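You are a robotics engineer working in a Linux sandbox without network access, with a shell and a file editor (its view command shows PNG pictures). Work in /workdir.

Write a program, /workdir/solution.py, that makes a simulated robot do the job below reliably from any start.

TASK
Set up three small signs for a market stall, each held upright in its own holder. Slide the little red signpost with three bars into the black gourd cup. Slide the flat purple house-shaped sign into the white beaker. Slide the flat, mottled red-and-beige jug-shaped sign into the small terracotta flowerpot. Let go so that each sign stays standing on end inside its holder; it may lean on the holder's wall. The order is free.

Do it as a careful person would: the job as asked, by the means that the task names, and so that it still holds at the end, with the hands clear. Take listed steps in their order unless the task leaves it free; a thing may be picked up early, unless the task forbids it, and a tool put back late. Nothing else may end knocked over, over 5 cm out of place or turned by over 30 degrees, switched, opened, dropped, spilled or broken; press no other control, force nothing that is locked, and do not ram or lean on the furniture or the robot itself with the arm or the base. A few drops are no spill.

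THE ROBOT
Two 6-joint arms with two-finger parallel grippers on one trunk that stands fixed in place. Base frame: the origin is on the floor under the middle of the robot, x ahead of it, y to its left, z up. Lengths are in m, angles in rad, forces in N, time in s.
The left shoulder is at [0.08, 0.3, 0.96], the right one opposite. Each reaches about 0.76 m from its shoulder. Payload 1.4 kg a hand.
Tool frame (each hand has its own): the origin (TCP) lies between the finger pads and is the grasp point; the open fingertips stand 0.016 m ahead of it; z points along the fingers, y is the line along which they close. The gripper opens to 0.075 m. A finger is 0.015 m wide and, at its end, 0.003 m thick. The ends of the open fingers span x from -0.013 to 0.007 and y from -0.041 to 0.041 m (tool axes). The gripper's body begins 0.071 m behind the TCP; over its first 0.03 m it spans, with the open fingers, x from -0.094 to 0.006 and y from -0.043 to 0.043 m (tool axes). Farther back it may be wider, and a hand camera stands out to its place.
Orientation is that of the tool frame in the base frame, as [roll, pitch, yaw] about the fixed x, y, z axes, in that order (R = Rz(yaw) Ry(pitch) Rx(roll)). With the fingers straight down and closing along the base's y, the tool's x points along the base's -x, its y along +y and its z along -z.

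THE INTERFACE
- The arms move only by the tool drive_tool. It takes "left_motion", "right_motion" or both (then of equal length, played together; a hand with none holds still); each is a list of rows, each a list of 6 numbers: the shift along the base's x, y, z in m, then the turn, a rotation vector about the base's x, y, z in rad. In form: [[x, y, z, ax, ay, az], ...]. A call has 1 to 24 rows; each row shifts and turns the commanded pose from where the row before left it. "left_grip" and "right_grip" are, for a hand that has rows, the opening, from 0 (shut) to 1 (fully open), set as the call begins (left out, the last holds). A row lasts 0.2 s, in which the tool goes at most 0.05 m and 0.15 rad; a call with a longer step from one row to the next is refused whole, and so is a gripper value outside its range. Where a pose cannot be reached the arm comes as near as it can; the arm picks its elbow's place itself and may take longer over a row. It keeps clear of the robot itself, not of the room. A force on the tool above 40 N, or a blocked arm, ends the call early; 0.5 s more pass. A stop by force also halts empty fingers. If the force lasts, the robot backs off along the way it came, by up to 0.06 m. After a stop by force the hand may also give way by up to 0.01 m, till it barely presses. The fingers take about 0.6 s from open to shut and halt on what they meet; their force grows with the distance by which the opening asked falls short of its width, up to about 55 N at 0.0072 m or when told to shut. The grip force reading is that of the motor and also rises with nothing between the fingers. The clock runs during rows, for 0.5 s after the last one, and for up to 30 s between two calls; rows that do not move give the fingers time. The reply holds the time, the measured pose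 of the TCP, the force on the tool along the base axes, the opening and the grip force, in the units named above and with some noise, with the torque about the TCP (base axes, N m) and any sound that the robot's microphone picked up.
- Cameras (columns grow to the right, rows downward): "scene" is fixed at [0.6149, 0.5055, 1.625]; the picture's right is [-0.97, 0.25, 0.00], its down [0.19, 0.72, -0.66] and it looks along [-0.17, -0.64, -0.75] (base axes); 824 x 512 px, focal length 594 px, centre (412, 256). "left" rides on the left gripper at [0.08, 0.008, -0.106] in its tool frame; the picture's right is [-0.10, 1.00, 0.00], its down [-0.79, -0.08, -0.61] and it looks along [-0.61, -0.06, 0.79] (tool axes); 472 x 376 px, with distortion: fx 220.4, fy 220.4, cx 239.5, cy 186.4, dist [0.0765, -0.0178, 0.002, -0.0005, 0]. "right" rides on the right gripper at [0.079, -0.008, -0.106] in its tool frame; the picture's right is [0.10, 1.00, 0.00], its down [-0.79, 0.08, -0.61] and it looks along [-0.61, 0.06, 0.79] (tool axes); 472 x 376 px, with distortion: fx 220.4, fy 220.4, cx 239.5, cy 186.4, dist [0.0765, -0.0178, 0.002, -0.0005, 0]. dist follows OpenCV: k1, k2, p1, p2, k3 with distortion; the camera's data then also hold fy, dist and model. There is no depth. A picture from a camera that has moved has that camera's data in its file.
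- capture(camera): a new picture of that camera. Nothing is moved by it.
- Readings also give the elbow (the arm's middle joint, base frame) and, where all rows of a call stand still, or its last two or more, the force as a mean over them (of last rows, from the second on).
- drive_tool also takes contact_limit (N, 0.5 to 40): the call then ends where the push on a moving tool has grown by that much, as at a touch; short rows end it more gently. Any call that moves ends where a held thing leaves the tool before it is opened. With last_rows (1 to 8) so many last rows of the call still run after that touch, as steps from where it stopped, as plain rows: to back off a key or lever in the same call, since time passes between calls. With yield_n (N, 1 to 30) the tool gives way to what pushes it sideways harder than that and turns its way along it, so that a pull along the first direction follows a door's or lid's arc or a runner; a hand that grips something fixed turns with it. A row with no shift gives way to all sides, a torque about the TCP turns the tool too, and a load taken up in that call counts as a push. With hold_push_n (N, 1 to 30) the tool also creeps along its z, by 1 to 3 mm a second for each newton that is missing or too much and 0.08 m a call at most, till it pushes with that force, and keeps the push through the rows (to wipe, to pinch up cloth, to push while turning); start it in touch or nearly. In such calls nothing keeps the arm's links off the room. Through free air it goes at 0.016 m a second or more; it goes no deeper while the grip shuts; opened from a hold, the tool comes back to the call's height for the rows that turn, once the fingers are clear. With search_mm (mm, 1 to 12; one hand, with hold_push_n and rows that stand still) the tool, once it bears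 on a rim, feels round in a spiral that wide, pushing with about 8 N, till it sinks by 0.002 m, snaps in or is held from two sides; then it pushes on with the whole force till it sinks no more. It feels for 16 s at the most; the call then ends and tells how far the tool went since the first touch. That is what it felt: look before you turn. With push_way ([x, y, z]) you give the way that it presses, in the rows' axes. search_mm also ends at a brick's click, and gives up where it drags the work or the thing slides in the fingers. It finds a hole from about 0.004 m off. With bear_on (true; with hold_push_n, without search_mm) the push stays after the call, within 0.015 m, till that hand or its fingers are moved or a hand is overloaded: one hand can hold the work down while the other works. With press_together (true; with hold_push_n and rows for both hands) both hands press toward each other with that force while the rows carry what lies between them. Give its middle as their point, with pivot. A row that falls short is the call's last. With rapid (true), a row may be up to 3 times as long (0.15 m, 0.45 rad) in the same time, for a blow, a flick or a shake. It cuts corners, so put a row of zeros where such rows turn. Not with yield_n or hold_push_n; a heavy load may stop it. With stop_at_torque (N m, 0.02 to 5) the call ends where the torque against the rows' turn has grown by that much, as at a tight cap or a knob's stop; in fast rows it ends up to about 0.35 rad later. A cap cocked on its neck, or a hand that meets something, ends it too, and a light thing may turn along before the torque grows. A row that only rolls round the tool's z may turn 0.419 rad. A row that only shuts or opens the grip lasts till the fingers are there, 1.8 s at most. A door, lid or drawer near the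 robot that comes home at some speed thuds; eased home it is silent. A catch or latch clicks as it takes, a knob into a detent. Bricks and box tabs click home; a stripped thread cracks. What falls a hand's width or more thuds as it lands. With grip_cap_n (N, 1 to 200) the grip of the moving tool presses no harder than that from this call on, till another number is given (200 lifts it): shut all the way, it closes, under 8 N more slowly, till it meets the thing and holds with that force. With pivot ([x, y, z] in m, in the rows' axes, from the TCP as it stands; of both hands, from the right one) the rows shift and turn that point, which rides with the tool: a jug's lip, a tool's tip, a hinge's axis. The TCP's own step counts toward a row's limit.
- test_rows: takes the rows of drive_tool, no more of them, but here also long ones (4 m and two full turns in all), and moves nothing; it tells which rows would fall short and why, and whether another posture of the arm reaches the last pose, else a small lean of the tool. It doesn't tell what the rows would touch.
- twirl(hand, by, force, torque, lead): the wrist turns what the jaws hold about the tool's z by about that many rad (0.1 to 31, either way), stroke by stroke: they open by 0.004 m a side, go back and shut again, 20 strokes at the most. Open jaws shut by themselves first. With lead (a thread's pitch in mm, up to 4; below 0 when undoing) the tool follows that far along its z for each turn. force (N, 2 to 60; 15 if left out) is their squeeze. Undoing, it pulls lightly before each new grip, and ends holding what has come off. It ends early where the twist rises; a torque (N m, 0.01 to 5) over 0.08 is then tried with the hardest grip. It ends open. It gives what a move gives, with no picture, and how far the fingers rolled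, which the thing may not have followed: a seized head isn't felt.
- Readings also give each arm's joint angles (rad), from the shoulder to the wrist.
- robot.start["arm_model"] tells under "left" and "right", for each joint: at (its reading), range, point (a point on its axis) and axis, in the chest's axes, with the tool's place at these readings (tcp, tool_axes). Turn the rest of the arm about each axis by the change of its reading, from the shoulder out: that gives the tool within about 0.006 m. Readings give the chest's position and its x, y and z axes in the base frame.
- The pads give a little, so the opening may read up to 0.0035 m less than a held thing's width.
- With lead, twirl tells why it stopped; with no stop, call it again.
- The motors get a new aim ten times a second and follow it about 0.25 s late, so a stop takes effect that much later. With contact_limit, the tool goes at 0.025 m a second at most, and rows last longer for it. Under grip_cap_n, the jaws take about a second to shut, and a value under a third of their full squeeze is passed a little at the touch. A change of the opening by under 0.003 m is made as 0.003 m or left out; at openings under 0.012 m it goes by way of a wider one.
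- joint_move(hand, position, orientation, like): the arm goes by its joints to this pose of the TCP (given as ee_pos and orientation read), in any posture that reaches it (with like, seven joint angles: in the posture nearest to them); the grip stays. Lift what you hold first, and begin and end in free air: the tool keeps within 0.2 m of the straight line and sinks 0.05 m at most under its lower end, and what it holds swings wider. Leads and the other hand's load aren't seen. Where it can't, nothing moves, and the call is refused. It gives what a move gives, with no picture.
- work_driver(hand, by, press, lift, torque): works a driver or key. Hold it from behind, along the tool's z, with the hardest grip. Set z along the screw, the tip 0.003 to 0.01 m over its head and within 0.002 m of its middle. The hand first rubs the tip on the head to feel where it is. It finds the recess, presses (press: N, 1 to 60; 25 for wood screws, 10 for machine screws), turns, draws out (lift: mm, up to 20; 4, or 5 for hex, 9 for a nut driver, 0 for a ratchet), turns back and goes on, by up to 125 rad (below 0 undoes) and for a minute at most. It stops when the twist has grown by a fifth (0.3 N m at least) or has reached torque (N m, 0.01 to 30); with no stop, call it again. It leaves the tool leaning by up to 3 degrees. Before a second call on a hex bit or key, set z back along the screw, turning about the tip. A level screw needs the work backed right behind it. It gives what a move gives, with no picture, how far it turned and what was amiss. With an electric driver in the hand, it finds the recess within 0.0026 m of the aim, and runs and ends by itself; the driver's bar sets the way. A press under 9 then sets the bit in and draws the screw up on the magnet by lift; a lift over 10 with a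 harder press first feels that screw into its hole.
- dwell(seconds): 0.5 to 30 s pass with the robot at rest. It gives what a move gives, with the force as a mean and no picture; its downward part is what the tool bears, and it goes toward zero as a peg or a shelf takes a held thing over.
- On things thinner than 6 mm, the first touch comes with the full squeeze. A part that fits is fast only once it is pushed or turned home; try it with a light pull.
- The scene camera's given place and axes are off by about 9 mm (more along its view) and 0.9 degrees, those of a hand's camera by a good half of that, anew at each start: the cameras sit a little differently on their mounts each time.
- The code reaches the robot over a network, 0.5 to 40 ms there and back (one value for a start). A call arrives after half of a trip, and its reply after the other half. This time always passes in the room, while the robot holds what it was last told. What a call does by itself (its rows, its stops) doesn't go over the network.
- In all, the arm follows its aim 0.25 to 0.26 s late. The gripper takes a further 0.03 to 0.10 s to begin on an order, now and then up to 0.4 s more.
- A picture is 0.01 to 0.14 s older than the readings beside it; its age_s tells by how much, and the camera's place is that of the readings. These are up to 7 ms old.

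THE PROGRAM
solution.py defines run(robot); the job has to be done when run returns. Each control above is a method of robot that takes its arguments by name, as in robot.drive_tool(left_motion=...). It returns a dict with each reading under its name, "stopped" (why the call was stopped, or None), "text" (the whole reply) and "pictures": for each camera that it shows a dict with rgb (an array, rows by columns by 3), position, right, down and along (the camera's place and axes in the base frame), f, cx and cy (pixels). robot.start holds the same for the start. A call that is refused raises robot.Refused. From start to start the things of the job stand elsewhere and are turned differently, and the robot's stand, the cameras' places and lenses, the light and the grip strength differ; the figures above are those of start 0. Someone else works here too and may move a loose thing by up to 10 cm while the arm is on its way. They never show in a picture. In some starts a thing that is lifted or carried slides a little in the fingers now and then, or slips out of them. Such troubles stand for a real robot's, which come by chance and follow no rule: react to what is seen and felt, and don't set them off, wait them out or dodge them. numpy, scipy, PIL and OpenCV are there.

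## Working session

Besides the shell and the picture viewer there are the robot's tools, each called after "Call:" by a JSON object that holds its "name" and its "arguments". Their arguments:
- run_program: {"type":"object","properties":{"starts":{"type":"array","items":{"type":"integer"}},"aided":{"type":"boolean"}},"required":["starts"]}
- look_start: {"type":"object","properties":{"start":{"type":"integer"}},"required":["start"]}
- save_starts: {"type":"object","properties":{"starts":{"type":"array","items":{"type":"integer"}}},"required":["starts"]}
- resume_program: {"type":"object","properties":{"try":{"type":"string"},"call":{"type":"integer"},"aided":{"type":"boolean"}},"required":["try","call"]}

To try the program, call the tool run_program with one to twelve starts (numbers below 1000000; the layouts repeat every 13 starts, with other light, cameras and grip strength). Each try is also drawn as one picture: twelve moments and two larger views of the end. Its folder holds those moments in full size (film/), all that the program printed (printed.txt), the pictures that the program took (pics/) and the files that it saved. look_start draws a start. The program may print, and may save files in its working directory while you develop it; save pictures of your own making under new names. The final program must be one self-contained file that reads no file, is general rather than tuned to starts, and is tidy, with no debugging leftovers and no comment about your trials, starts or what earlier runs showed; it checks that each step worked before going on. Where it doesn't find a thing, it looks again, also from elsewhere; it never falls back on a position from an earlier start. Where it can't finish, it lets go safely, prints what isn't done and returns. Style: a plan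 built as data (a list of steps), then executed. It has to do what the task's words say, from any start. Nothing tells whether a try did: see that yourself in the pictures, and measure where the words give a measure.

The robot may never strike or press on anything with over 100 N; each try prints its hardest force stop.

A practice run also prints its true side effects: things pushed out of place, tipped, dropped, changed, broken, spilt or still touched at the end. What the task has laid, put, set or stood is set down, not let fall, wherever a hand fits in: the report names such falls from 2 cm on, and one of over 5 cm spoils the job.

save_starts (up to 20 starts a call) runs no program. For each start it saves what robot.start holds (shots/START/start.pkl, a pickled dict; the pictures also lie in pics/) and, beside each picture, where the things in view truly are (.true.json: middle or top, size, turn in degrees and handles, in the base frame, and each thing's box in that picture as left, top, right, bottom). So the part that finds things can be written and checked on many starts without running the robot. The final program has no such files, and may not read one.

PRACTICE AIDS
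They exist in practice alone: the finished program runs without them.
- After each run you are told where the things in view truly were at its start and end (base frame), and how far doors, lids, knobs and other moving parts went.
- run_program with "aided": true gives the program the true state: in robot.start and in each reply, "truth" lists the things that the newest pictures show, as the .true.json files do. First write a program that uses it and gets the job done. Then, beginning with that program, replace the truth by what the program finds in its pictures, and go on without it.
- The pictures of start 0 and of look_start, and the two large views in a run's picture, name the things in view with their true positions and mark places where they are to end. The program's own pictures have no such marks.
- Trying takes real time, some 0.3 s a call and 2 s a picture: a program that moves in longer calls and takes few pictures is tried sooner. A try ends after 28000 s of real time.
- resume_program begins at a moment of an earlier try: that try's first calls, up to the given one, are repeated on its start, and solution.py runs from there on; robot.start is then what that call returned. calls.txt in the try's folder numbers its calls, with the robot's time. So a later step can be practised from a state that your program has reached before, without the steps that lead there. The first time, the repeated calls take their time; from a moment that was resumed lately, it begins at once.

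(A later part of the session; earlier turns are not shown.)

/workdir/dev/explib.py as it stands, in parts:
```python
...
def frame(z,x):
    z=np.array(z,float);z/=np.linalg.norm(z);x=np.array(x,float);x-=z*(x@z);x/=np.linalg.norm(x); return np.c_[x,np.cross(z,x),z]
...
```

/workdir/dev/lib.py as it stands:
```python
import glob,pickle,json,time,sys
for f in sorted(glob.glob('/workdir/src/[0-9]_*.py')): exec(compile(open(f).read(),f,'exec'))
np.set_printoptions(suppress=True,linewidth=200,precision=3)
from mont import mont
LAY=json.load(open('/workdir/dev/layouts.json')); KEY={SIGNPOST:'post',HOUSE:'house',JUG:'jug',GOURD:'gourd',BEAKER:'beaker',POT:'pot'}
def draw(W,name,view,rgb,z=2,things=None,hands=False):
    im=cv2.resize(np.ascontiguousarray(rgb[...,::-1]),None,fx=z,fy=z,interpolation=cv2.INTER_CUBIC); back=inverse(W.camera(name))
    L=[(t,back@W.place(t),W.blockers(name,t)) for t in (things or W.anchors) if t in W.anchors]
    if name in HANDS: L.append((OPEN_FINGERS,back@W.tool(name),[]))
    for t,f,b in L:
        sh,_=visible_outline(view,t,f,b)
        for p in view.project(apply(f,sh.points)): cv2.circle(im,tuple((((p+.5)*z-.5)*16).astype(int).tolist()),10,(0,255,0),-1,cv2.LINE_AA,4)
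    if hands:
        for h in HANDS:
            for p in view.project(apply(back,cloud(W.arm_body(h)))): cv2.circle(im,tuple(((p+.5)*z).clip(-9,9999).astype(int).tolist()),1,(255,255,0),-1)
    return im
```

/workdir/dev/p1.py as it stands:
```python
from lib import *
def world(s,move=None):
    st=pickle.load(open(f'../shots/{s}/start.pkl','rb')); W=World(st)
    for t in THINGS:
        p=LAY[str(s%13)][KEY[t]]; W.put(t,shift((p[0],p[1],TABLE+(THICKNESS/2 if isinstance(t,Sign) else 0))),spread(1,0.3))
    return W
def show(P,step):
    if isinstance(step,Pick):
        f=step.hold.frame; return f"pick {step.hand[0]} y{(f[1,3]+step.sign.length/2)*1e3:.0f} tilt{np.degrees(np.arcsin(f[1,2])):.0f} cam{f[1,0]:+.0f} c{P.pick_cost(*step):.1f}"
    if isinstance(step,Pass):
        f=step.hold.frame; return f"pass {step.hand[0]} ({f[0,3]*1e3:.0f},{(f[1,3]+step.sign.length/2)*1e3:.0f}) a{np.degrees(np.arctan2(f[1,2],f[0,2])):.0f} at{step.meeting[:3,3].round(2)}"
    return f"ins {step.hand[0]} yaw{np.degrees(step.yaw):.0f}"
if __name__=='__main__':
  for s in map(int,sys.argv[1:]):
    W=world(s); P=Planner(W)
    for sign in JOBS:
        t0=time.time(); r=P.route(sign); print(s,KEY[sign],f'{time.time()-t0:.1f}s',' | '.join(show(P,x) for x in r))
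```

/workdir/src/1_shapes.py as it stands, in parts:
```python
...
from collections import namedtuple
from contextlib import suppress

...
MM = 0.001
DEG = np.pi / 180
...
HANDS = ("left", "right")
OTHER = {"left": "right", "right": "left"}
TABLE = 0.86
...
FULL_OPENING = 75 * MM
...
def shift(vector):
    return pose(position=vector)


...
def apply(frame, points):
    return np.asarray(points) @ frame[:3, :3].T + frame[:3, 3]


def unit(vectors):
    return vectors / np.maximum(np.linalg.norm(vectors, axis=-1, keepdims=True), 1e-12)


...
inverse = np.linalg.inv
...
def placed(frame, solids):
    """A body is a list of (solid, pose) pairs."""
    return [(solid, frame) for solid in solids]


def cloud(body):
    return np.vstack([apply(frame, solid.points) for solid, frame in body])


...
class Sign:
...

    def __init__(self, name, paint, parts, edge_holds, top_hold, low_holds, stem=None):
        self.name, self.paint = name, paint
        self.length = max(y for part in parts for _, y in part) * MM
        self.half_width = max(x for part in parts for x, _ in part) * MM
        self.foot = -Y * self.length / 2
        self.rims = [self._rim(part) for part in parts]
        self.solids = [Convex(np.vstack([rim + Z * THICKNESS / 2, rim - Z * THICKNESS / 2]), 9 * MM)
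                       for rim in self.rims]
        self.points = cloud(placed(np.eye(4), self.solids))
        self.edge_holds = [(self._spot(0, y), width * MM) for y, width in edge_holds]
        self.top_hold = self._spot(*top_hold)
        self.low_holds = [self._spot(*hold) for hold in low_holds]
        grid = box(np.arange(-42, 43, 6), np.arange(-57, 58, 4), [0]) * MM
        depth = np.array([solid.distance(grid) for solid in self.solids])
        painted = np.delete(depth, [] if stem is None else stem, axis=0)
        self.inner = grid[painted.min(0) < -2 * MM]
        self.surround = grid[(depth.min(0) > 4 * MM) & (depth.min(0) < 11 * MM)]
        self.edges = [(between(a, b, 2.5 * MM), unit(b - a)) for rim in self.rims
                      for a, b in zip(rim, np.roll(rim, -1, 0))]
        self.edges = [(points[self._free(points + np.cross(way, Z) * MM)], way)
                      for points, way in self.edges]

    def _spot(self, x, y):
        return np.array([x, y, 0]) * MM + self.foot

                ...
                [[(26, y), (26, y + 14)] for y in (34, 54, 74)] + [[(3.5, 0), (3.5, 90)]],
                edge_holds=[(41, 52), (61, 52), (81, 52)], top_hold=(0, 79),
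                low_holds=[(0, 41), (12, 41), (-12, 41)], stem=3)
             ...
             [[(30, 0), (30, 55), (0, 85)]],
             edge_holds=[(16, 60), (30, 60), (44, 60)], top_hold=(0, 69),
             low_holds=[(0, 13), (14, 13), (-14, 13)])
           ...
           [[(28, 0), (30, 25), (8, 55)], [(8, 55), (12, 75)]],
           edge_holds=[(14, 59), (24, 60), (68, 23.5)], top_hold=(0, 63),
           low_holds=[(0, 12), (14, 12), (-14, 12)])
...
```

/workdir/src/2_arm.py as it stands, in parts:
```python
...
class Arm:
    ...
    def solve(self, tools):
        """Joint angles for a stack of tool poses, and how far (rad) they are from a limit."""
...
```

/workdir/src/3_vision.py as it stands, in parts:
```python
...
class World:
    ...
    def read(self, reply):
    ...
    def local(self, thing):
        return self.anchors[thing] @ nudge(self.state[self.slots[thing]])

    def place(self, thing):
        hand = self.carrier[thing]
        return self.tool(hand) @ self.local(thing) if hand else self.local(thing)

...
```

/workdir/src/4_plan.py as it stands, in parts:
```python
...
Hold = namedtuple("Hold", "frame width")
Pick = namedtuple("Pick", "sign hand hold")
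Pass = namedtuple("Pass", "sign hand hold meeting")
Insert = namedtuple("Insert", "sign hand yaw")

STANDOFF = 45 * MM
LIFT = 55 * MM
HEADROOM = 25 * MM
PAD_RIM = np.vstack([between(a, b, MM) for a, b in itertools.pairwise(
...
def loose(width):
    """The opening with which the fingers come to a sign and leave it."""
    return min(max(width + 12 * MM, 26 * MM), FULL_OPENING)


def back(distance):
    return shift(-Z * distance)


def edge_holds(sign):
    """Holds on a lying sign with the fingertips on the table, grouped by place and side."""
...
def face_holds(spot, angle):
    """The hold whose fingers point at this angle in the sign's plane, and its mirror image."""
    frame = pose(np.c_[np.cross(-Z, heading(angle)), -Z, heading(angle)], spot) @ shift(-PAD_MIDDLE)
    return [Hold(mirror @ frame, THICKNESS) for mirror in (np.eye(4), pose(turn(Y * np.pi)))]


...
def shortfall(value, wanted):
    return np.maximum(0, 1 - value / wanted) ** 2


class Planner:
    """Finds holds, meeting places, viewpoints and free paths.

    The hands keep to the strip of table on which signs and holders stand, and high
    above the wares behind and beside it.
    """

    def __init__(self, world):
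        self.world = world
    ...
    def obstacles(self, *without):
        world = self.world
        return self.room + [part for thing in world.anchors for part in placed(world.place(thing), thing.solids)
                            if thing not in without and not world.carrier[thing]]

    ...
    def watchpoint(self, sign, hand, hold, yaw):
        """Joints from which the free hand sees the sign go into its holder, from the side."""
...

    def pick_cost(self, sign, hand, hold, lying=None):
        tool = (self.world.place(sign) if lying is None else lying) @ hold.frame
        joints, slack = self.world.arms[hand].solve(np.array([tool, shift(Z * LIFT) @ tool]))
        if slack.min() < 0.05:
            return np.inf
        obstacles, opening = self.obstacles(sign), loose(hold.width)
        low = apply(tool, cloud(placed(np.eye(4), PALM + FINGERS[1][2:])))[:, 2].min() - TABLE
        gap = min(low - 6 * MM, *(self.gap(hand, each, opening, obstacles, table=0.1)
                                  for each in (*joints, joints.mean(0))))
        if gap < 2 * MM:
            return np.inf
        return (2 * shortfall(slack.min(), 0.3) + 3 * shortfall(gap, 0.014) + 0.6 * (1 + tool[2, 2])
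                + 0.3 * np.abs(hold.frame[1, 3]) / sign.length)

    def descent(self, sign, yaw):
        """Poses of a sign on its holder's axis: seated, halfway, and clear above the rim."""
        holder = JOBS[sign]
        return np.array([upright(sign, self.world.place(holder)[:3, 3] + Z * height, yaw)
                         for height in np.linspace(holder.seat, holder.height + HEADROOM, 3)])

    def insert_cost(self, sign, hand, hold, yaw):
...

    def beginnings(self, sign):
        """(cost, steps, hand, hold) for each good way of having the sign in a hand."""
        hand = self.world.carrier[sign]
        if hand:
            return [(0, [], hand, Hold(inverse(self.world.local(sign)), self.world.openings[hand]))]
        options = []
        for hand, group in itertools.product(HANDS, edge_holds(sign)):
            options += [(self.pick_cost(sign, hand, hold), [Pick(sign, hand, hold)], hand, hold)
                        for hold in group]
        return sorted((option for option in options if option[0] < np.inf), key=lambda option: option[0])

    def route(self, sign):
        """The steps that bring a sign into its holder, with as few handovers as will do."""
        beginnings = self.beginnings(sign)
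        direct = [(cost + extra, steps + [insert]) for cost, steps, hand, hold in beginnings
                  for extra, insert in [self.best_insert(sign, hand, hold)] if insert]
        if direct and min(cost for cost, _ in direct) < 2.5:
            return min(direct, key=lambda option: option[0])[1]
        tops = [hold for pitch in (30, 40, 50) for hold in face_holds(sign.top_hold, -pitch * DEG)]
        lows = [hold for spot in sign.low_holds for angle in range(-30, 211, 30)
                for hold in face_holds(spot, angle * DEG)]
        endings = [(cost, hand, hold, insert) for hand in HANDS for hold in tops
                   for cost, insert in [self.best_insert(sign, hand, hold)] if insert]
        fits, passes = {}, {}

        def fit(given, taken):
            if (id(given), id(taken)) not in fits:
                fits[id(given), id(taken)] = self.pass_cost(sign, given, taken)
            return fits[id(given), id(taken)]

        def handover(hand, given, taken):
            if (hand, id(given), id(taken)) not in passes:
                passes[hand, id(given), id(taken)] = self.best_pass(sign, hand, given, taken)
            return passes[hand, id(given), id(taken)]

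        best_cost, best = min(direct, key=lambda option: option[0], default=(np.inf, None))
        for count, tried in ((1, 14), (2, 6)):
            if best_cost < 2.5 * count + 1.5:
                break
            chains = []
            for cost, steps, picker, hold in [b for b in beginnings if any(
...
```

```bash
cd /workdir/dev; cat > p3.py <<'E'
from p1 import *
for s,sign in ((0,SIGNPOST),(0,HOUSE),(2,HOUSE),(3,HOUSE),(8,SIGNPOST),(8,HOUSE),(10,SIGNPOST),(10,HOUSE),(10,JUG)):
    W=world(s); P=Planner(W); b=P.beginnings(sign); holder=JOBS[sign]
    print(s,KEY[sign],W.place(sign)[:2,3],W.place(holder)[:2,3],'picks',[(x[2][0],round(float(x[0]),1)) for x in b[:6]],len(b))
    for hand in HANDS:
        for pitch in (20,30,40,50):
            hold=face_holds(sign.top_hold,-pitch*DEG)[0]; out=[]
            for yaw in np.arange(-90,91,15)*DEG:
                tools=P.descent(sign,yaw)@hold.frame; j,sl=W.arms[hand].solve(np.array([*tools,tools[0]@back(STANDOFF)]))
                if sl.min()>0:
                    c=P.insert_cost(sign,hand,hold,yaw); g=min(P.gap(hand,e,.026,P.obstacles(sign,holder)) for e in j)
                    try: P.watchpoint(sign,hand,hold,yaw); w=''
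                    except Trouble: w='NW'
                    out.append(f'{np.degrees(yaw):.0f}:s{sl.min():.2f} g{g*1e3:.0f} c{c:.1f}{w}')
            if out: print('    ',hand,pitch,' | '.join(out))
E
python3 p3.py
```

```text
0 post [ 0.54 -0.05] [ 0.635 -0.032] picks [('r', 0.5), ('r', 1.1), ('r', 1.2), ('l', 1.6), ('r', 2.6)] 5
     left 20 -60:s0.06 g20 cinf | -45:s0.20 g20 cinf | -30:s0.24 g20 cinf | -15:s0.20 g27 cinfNW | 0:s0.06 g27 cinfNW
     right 20 -15:s0.10 g21 cinfNW | 0:s0.27 g27 cinfNW | 15:s0.34 g27 cinfNW | 30:s0.35 g27 cinf | 45:s0.30 g21 cinf | 60:s0.18 g20 cinf
     right 30 0:s0.01 g35 cinf | 15:s0.14 g41 cinf | 30:s0.15 g36 cinf | 45:s0.08 g37 cinf
0 house [ 0.54  -0.177] [ 0.592 -0.29 ] picks [] 0
     right 20 -60:s0.19 g14 cinfNW | -45:s0.36 g14 cinfNW | -30:s0.40 g21 cinfNW | -15:s0.25 g21 cinfNW | 0:s0.19 g21 cinfNW | 15:s0.23 g21 cinf | 30:s0.37 g21 cinf | 45:s0.40 g15 cinf | 60:s0.21 g12 cinf
     right 30 -60:s0.03 g15 cinf | -45:s0.33 g16 c1.4 | -30:s0.46 g28 c0.9 | -15:s0.46 g42 c0.9 | 0:s0.41 g39 c1.0 | 15:s0.45 g35 c0.9 | 30:s0.47 g30 c0.9 | 45:s0.35 g16 c1.4 | 60:s0.10 g15 c2.4
     right 40 -45:s0.16 g21 c1.2 | -30:s0.30 g30 c0.5 | -15:s0.38 g44 c0.4 | 0:s0.40 g39 c0.4 | 15:s0.38 g37 c0.4 | 30:s0.32 g31 c0.4 | 45:s0.19 g22 c1.0
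     right 50 -30:s0.08 g34 c1.3 | -15:s0.17 g43 c0.6 | 0:s0.20 g39 c0.4 | 15:s0.18 g36 c0.5 | 30:s0.10 g35 c1.1
2 house [ 0.44  -0.227] [ 0.546 -0.226] picks [('r', 0.1), ('r', 0.1), ('r', 0.1), ('r', 0.1), ('r', 0.1), ('r', 0.1)] 57
     right 20 -60:s0.15 g20 cinfNW | -45:s0.24 g11 cinfNW | -30:s0.36 g14 cinfNW | -15:s0.15 g21 cinfNW | 0:s0.05 g21 cinf | 15:s0.04 g21 cinf | 30:s0.13 g21 cinf | 45:s0.32 g21 cinf | 60:s0.27 g11 cinf | 75:s0.16 g20 cinf
     right 30 -60:s0.02 g12 cinf | -45:s0.36 g14 c1.5 | -30:s0.51 g20 c1.1 | -15:s0.36 g33 c0.9 | 0:s0.26 g42 c1.1 | 15:s0.25 g37 c1.0 | 30:s0.34 g36 c0.9 | 45:s0.52 g22 c1.1 | 60:s0.39 g15 c1.4 | 75:s0.12 g14 c2.3
     right 40 -45:s0.23 g19 c0.9 | -30:s0.38 g23 c0.5 | -15:s0.46 g37 c0.4 | 0:s0.50 g40 c0.4 | 15:s0.50 g37 c0.4 | 30:s0.47 g38 c0.4 | 45:s0.40 g24 c0.5 | 60:s0.26 g19 c0.8
     right 50 -45:s0.06 g24 c1.5 | -30:s0.22 g30 c0.3 | -15:s0.31 g38 c0.1 | 0:s0.34 g41 c0.1 | 15:s0.35 g37 c0.1 | 30:s0.31 g36 c0.1 | 45:s0.24 g31 c0.3 | 60:s0.09 g25 c1.2
3 house [ 0.49  -0.127] [ 0.59  -0.105] picks [('r', 0.1), ('r', 0.1), ('r', 0.1), ('r', 0.1), ('r', 0.1), ('r', 0.1)] 31
     left 20 -60:s0.18 g14 cinf | -45:s0.26 g14 cinf | -30:s0.26 g14 cinf | -15:s0.18 g20 cinf
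     right 20 -30:s0.31 g12 cinfNW | -15:s0.47 g20 cinfNW | 0:s0.42 g21 cinfNW | 15:s0.34 g21 cinf | 30:s0.35 g21 cinf | 45:s0.47 g21 cinf | 60:s0.43 g19 cinf | 75:s0.23 g11 cinf
     right 30 -30:s0.13 g16 c2.2 | -15:s0.33 g25 c0.9 | 0:s0.42 g38 c1.0 | 15:s0.46 g40 c0.9 | 30:s0.45 g35 c0.9 | 45:s0.40 g34 c1.0 | 60:s0.28 g20 c1.2
     right 40 -15:s0.12 g26 c1.3 | 0:s0.24 g39 c0.6 | 15:s0.29 g41 c0.5 | 30:s0.28 g38 c0.5 | 45:s0.22 g35 c0.7 | 60:s0.06 g24 c1.9
8 post [0.54 0.  ] [0.646 0.022] picks [('l', 0.8), ('l', 0.9), ('l', 1.3), ('r', 2.4)] 4
     left 20 -60:s0.10 g20 cinf | -45:s0.25 g20 cinf | -30:s0.30 g20 cinf | -15:s0.29 g26 cinfNW | 0:s0.21 g27 cinfNW
     left 30 -30:s0.06 g39 cinf | -15:s0.04 g35 cinf
     right 20 0:s0.04 g27 cinfNW | 15:s0.18 g27 cinfNW | 30:s0.22 g27 cinf | 45:s0.17 g27 cinf
8 house [ 0.54  -0.127] [ 0.639 -0.138] picks [('r', 0.4), ('r', 0.6), ('r', 1.0), ('r', 1.2), ('r', 1.4), ('r', 1.6)] 9
     right 20 -30:s0.23 g16 cinfNW | -15:s0.39 g21 cinfNW | 0:s0.47 g21 cinfNW | 15:s0.49 g21 cinf | 30:s0.47 g21 cinf | 45:s0.40 g21 cinf | 60:s0.25 g17 cinf
     right 30 -15:s0.22 g30 c1.1 | 0:s0.32 g42 c1.0 | 15:s0.35 g38 c0.9 | 30:s0.32 g36 c0.9 | 45:s0.24 g31 c1.2 | 60:s0.00 g17 cinf
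     right 40 0:s0.08 g42 c1.6 | 15:s0.12 g40 c1.3 | 30:s0.09 g36 c1.6
10 post [ 0.54 -0.15] [ 0.637 -0.149] picks [('r', 0.4), ('r', 0.7), ('r', 1.1), ('r', 1.3), ('r', 1.3), ('r', 1.6)] 13
     right 20 -30:s0.23 g17 cinfNW | -15:s0.38 g27 cinfNW | 0:s0.45 g27 cinfNW | 15:s0.47 g27 cinfNW | 30:s0.45 g20 cinf | 45:s0.37 g20 cinf | 60:s0.21 g16 cinf
     right 30 -15:s0.20 g31 cinf | 0:s0.30 g43 cinf | 15:s0.32 g39 cinf | 30:s0.29 g36 cinf | 45:s0.20 g30 cinf
     right 40 0:s0.03 g43 cinf | 15:s0.08 g39 c2.2 | 30:s0.02 g35 cinf
10 house [ 0.54  -0.277] [ 0.648 -0.342] picks [] 0
     right 20 -60:s0.07 g11 cinfNW | -45:s0.34 g19 cinfNW | -30:s0.46 g21 cinfNW | -15:s0.47 g21 cinfNW | 0:s0.45 g21 cinfNW | 15:s0.49 g21 cinf | 30:s0.40 g21 cinfNW | 45:s0.23 g13 cinf
     right 30 -45:s0.16 g20 c1.8 | -30:s0.31 g34 c0.9 | -15:s0.37 g38 c0.9 | 0:s0.38 g34 c1.0 | 15:s0.34 g31 c0.9 | 30:s0.24 g27 c1.1
     right 40 -30:s0.07 g35 c1.7 | -15:s0.17 g38 c1.0 | 0:s0.19 g35 c0.8 | 15:s0.13 g31 c1.2
10 jug [ 0.54  -0.018] [0.595 0.078] picks [('r', 1.5)] 1
     left 20 -75:s0.23 g11 cinf | -60:s0.42 g22 cinf | -45:s0.51 g22 cinf | -30:s0.41 g22 cinf | -15:s0.41 g22 cinf | 0:s0.51 g22 cinf | 15:s0.42 g22 cinfNW | 30:s0.23 g11 cinfNW
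     left 30 -60:s0.27 g23 c0.7 | -45:s0.38 g36 c0.6 | -30:s0.42 g40 c0.5 | -15:s0.42 g36 c0.5 | 0:s0.38 g36 c0.6 | 15:s0.26 g23 c0.7
     left 40 -60:s0.01 g25 cinf | -45:s0.19 g37 c0.6 | -30:s0.24 g42 c0.4 | -15:s0.24 g39 c0.4 | 0:s0.18 g37 c0.6 | 15:s0.01 g25 cinf
     right 20 0:s0.12 g22 cinf | 15:s0.27 g22 cinf | 30:s0.32 g22 cinf | 45:s0.31 g22 cinf | 60:s0.24 g22 cinf | 75:s0.03 g22 cinf
     right 30 15:s0.01 g40 cinf | 30:s0.11 g39 c1.4 | 45:s0.10 g36 c1.6
```

```bash
cd /workdir; python3 - <<'E'
p='src/1_shapes.py'; s=open(p).read()
s=s.replace("edge_holds, top_hold, low_holds","edge_holds, top_holds, low_holds")
s=s.replace("self.top_hold = self._spot(*top_hold)","self.top_holds = [self._spot(*hold) for hold in top_holds]")
s=s.replace("top_hold=(0, 79)","top_holds=[(0, 80), (11, 82)]").replace("top_hold=(0, 69)","top_holds=[(0, 70)]").replace("top_hold=(0, 63)","top_holds=[(0, 65)]")
open(p,'w').write(s)
p='src/4_plan.py'; s=open(p).read()
s=s.replace("LIFT = 55 * MM\nHEADROOM = 25 * MM","HEADROOM = 18 * MM")
s=s.replace("26 * MM), FULL_OPENING)","24 * MM), FULL_OPENING)")
a=s.index("    def pick_cost"); b=s.index("    def descent")
s=s[:a]+'''    def swoop(self, hand, tool):
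        """Tool poses on the way to a hold on the table: hovering, just above, and there."""
        inward = unit((self.world.arms[hand].points[0] - tool[:3, 3]) * (1, 1, 0))
        return np.array([shift(offset) @ tool for offset in (0.045 * Z + 0.025 * inward, 0.014 * Z, 0 * Z)])

    def pick_cost(self, sign, hand, hold):
        tool = self.world.place(sign) @ hold.frame
        joints, slack = self.world.arms[hand].solve(self.swoop(hand, tool))
        if slack.min() < 0.04:
            return np.inf
        obstacles, opening = self.obstacles(sign), loose(hold.width)
        low = apply(tool, cloud(placed(np.eye(4), PALM + FINGERS[1][2:])))[:, 2].min() - TABLE
        gap = min(low - 6 * MM, *(self.gap(hand, each, opening, obstacles, table=0.1) for each in joints))
        if gap < 2 * MM:
            return np.inf
        return (2 * shortfall(slack.min(), 0.25) + 3 * shortfall(gap, 0.014) + 0.6 * (1 + tool[2, 2])
                + 0.3 * np.abs(hold.frame[1, 3]) / sign.length)

'''+s[b:]
a=s.index("    def beginnings")
s=s[:a]+'''    def beginnings(self, sign):
        """Routes of one step, or of none, after which the sign is in a hand."""
        hand = self.world.carrier[sign]
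        if hand:
            return [Route(0, [], hand, Hold(inverse(self.world.local(sign)), self.world.openings[hand]))]
        routes = []
        for hand, group in itertools.product(HANDS, edge_holds(sign)):
            group = [Route(self.pick_cost(sign, hand, hold), [Pick(sign, hand, hold)], hand, hold)
                     for hold in group]
            routes += cheapest(group)[:6:2]
        return cheapest(routes)

    def route(self, sign):
        """The steps that bring a sign into its holder, with as few handovers as will do."""
        insertion, fit, handover = (remembered(partial(method, sign)) for method in (
            self.best_insert, self.pass_cost, self.best_pass))
        tops = [hold for spot in sign.top_holds for pitch in (26, 32, 40, 50)
                for hold in face_holds(spot, -pitch * DEG)]
        lows = [hold for spot in sign.low_holds for angle in range(-30, 211, 30)
                for hold in face_holds(spot, angle * DEG)]
        beginnings, best = self.beginnings(sign), Route(np.inf, [], None, None)
        for count, takings in enumerate(([()], itertools.product(tops), itertools.product(lows, tops))):
            chains = []
            for taken, route in itertools.product(takings, beginnings):
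                holds = (route.hold, *taken)
                cost = route.cost + PASS_COST * count
                if cost < best.cost:
                    cost += insertion(OTHER[route.hand] if count % 2 else route.hand, holds[-1])[0]
                for pair in reversed(list(itertools.pairwise(holds))):
                    cost += fit(*pair) if cost < best.cost else 0
                chains.append(route._replace(cost=cost, hold=holds))
            for cost, steps, hand, holds in cheapest(chains):
                for pair in itertools.pairwise(holds):
                    hand = OTHER[hand]
                    extra, step = handover(hand, *pair) if cost + 0.5 < best.cost else (np.inf, None)
                    cost, steps = cost + extra, steps + [step]
                if cost < best.cost:
                    best = Route(cost, steps + [insertion(hand, holds[-1])[1]], hand, None)
        return best
'''
s=s.replace('''Insert = namedtuple("Insert", "sign hand yaw")
''','''Insert = namedtuple("Insert", "sign hand yaw")
Route = namedtuple("Route", "cost steps hand hold")
''')
s=s.replace("STANDOFF = 45 * MM","PASS_COST = 2.0\nSTANDOFF = 45 * MM")
s=s.replace('''class Planner:''','''def cheapest(routes):
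    return sorted((route for route in routes if route.cost < np.inf), key=lambda route: route.cost)


def remembered(function):
    """Keeps a function's results, telling its arguments apart by identity."""
    results = {}

    def recall(*arguments):
        key = tuple(map(id, arguments))
        if key not in results:
            results[key] = function(*arguments)
        return results[key]

    return recall


class Planner:''')
open(p,'w').write(s)
E
sed -i 's/^from contextlib import suppress/from contextlib import suppress\nfrom functools import partial/' src/1_shapes.py
cd dev; sed -i "s/f'{time.time()-t0:.1f}s',' | '.join(show(P,x) for x in r))/f'{time.time()-t0:.1f}s c{r.cost:.1f}',' | '.join(show(P,x) for x in r.steps))/" p1.py; (python3 p1.py 0 1 2 3 4 5 > /tmp/a &  python3 p1.py 6 7 8 9 10 11 12 > /tmp/b; wait); cat /tmp/a /tmp/b
```

```text
0 post 1.1s c9.5 pick r y75 tilt40 cam-1 c2.6 | pass l (-16,33) a60 at[0.54 0.11 0.96] | pass r (3,86) a-26 at[ 0.52 -0.06  0.99] | ins r yaw30
0 house 2.5s c7.3 pick r y29 tilt8 cam-1 c1.3 | pass l (-0,4) a90 at[ 0.57 -0.03  0.97] | pass r (-7,76) a-40 at[0.56 0.05 0.98] | ins r yaw0
0 jug 0.2s c1.1 pick l y70 tilt-24 cam-1 c0.2 | ins l yaw270
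1 post 1.8s c4.0 pick l y45 tilt-24 cam+1 c0.6 | pass r (4,88) a-40 at[0.45 0.02 0.96] | ins r yaw45
1 house 5.1s c6.4 pick r y45 tilt-8 cam+1 c0.1 | pass l (-5,5) a60 at[ 0.47 -0.03  0.97] | pass r (-6,77) a-50 at[0.41 0.04 1.04] | ins r yaw0
1 jug 1.0s c2.8 pick r y19 tilt32 cam-1 c0.2 | pass l (-7,71) a-40 at[0.46 0.09 0.97] | ins l yaw0
2 post 1.5s c3.4 pick r y36 tilt32 cam-1 c0.1 | pass l (3,86) a-26 at[0.46 0.09 0.97] | ins l yaw330
2 house 5.6s c5.9 pick r y46 tilt-24 cam-1 c0.2 | pass l (-5,5) a60 at[ 0.47 -0.03  0.97] | pass r (-7,76) a-40 at[ 0.46 -0.09  1.04] | ins r yaw0
2 jug 0.3s c1.4 pick l y67 tilt-32 cam-1 c0.5 | ins l yaw270
3 post 1.2s c3.1 pick r y36 tilt32 cam-1 c0.1 | pass l (3,87) a-32 at[0.52 0.03 0.96] | ins l yaw0
3 house 1.5s c4.4 pick r y11 tilt32 cam-1 c0.2 | pass l (-8,74) a-26 at[0.51 0.09 0.97] | ins l yaw315
3 jug 4.0s c5.5 pick l y69 tilt-8 cam+1 c0.1 | pass r (5,4) a120 at[ 0.47 -0.13  0.97] | pass l (6,72) a-130 at[0.46 0.12 1.01] | ins l yaw150
4 post 2.3s c2.9 pick r y36 tilt32 cam-1 c0.1 | pass l (3,87) a-32 at[0.46 0.09 0.97] | ins l yaw315
4 house 2.1s c4.3 pick l y48 tilt-24 cam+1 c0.9 | pass r (-7,76) a-40 at[0.45 0.02 0.96] | ins r yaw0
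4 jug 0.9s c3.9 pick r y8 tilt40 cam-1 c1.1 | pass l (-8,70) a-32 at[ 0.45 -0.05  0.98] | ins l yaw330
5 post 2.1s c3.0 pick r y37 tilt24 cam-1 c0.1 | pass l (3,87) a-32 at[0.42 0.1  0.96] | ins l yaw315
5 house 4.4s c5.5 pick r y46 tilt-8 cam-1 c0.0 | pass l (9,5) a60 at[ 0.45 -0.05  0.95] | pass r (-7,76) a-40 at[ 0.46 -0.09  1.04] | ins r yaw0
5 jug 1.1s c2.7 pick r y19 tilt32 cam-1 c0.2 | pass l (-6,72) a-50 at[0.47 0.03 0.96] | ins l yaw0
6 post 1.2s c3.3 pick r y36 tilt32 cam-1 c0.1 | pass l (3,87) a-32 at[ 0.47 -0.06  1.02] | ins l yaw330
6 house 4.2s c5.8 pick r y42 tilt16 cam-1 c0.0 | pass l (-5,5) a60 at[0.43 0.08 0.95] | pass r (-7,76) a-40 at[ 0.47 -0.06  0.99] | ins r yaw15
6 jug 6.7s c5.3 pick l y68 tilt0 cam-1 c0.1 | pass r (5,4) a120 at[0.51 0.12 0.95] | pass l (7,71) a-140 at[0.52 0.09 0.96] | ins l yaw180
7 post 1.8s c3.7 pick l y45 tilt-24 cam+1 c0.2 | pass r (4,88) a-40 at[0.42 0.05 0.97] | ins r yaw0
7 house 5.7s c5.8 pick r y42 tilt16 cam-1 c0.1 | pass l (-5,5) a60 at[ 0.47 -0.03  0.97] | pass r (-7,76) a-40 at[ 0.46 -0.09  1.04] | ins r yaw0
7 jug 0.4s c1.1 pick l y67 tilt-32 cam-1 c0.2 | ins l yaw225
8 post 0.4s c5.8 pick r y35 tilt40 cam-1 c1.6 | pass l (3,86) a-26 at[ 0.52 -0.06  1.02] | ins l yaw330
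8 house 2.4s c8.8 pick r y12 tilt24 cam-1 c1.3 | pass l (14,4) a90 at[ 0.55 -0.01  1.05] | pass r (8,75) a-148 at[0.54 0.08 0.96] | ins r yaw195
8 jug 3.7s c5.7 pick l y74 tilt-40 cam+1 c0.4 | pass r (-22,16) a-30 at[ 0.52 -0.02  0.95] | pass l (7,71) a-140 at[ 0.54 -0.14  0.99] | ins l yaw180
9 post 3.5s c2.8 pick l y43 tilt-16 cam+1 c0.1 | pass r (4,88) a-40 at[0.4  0.02 0.96] | ins r yaw45
9 house 2.9s c4.3 pick l y48 tilt-24 cam+1 c0.8 | pass r (-7,76) a-40 at[0.4  0.02 0.96] | ins r yaw45
9 jug 0.4s c1.1 pick l y67 tilt-32 cam-1 c0.2 | ins l yaw225
10 post 2.8s c8.1 pick r y75 tilt40 cam-1 c1.8 | pass l (-16,33) a60 at[ 0.55 -0.05  0.99] | pass r (3,87) a-32 at[ 0.52 -0.06  0.99] | ins r yaw15
10 house 4.1s c6.1 pick r y43 tilt8 cam-1 c0.3 | pass l (-5,5) a60 at[0.53 0.   0.98] | pass r (-8,75) a-32 at[ 0.52 -0.06  0.99] | ins r yaw345
10 jug 0.6s c3.7 pick r y8 tilt40 cam-1 c0.8 | pass l (-8,70) a-32 at[ 0.52 -0.06  1.02] | ins l yaw315
11 post 2.9s c3.1 pick r y36 tilt32 cam-1 c0.1 | pass l (3,87) a-32 at[ 0.4  -0.11  1.01] | ins l yaw315
11 house 2.7s c4.2 pick r y12 tilt24 cam-1 c0.2 | pass l (-8,74) a-26 at[0.41 0.09 0.97] | ins l yaw315
11 jug 0.3s c1.3 pick l y70 tilt-24 cam-1 c0.2 | ins l yaw210
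12 post 2.5s c3.6 pick r y37 tilt24 cam-1 c0.1 | pass l (3,86) a-26 at[0.41 0.09 0.97] | ins l yaw330
12 house 5.5s c5.6 pick r y44 tilt0 cam-1 c0.0 | pass l (-5,5) a60 at[ 0.4 -0.   1. ] | pass r (-7,76) a-40 at[ 0.41 -0.09  1.04] | ins r yaw0
12 jug 0.3s c1.8 pick l y67 tilt-32 cam-1 c0.9 | ins l yaw225
```

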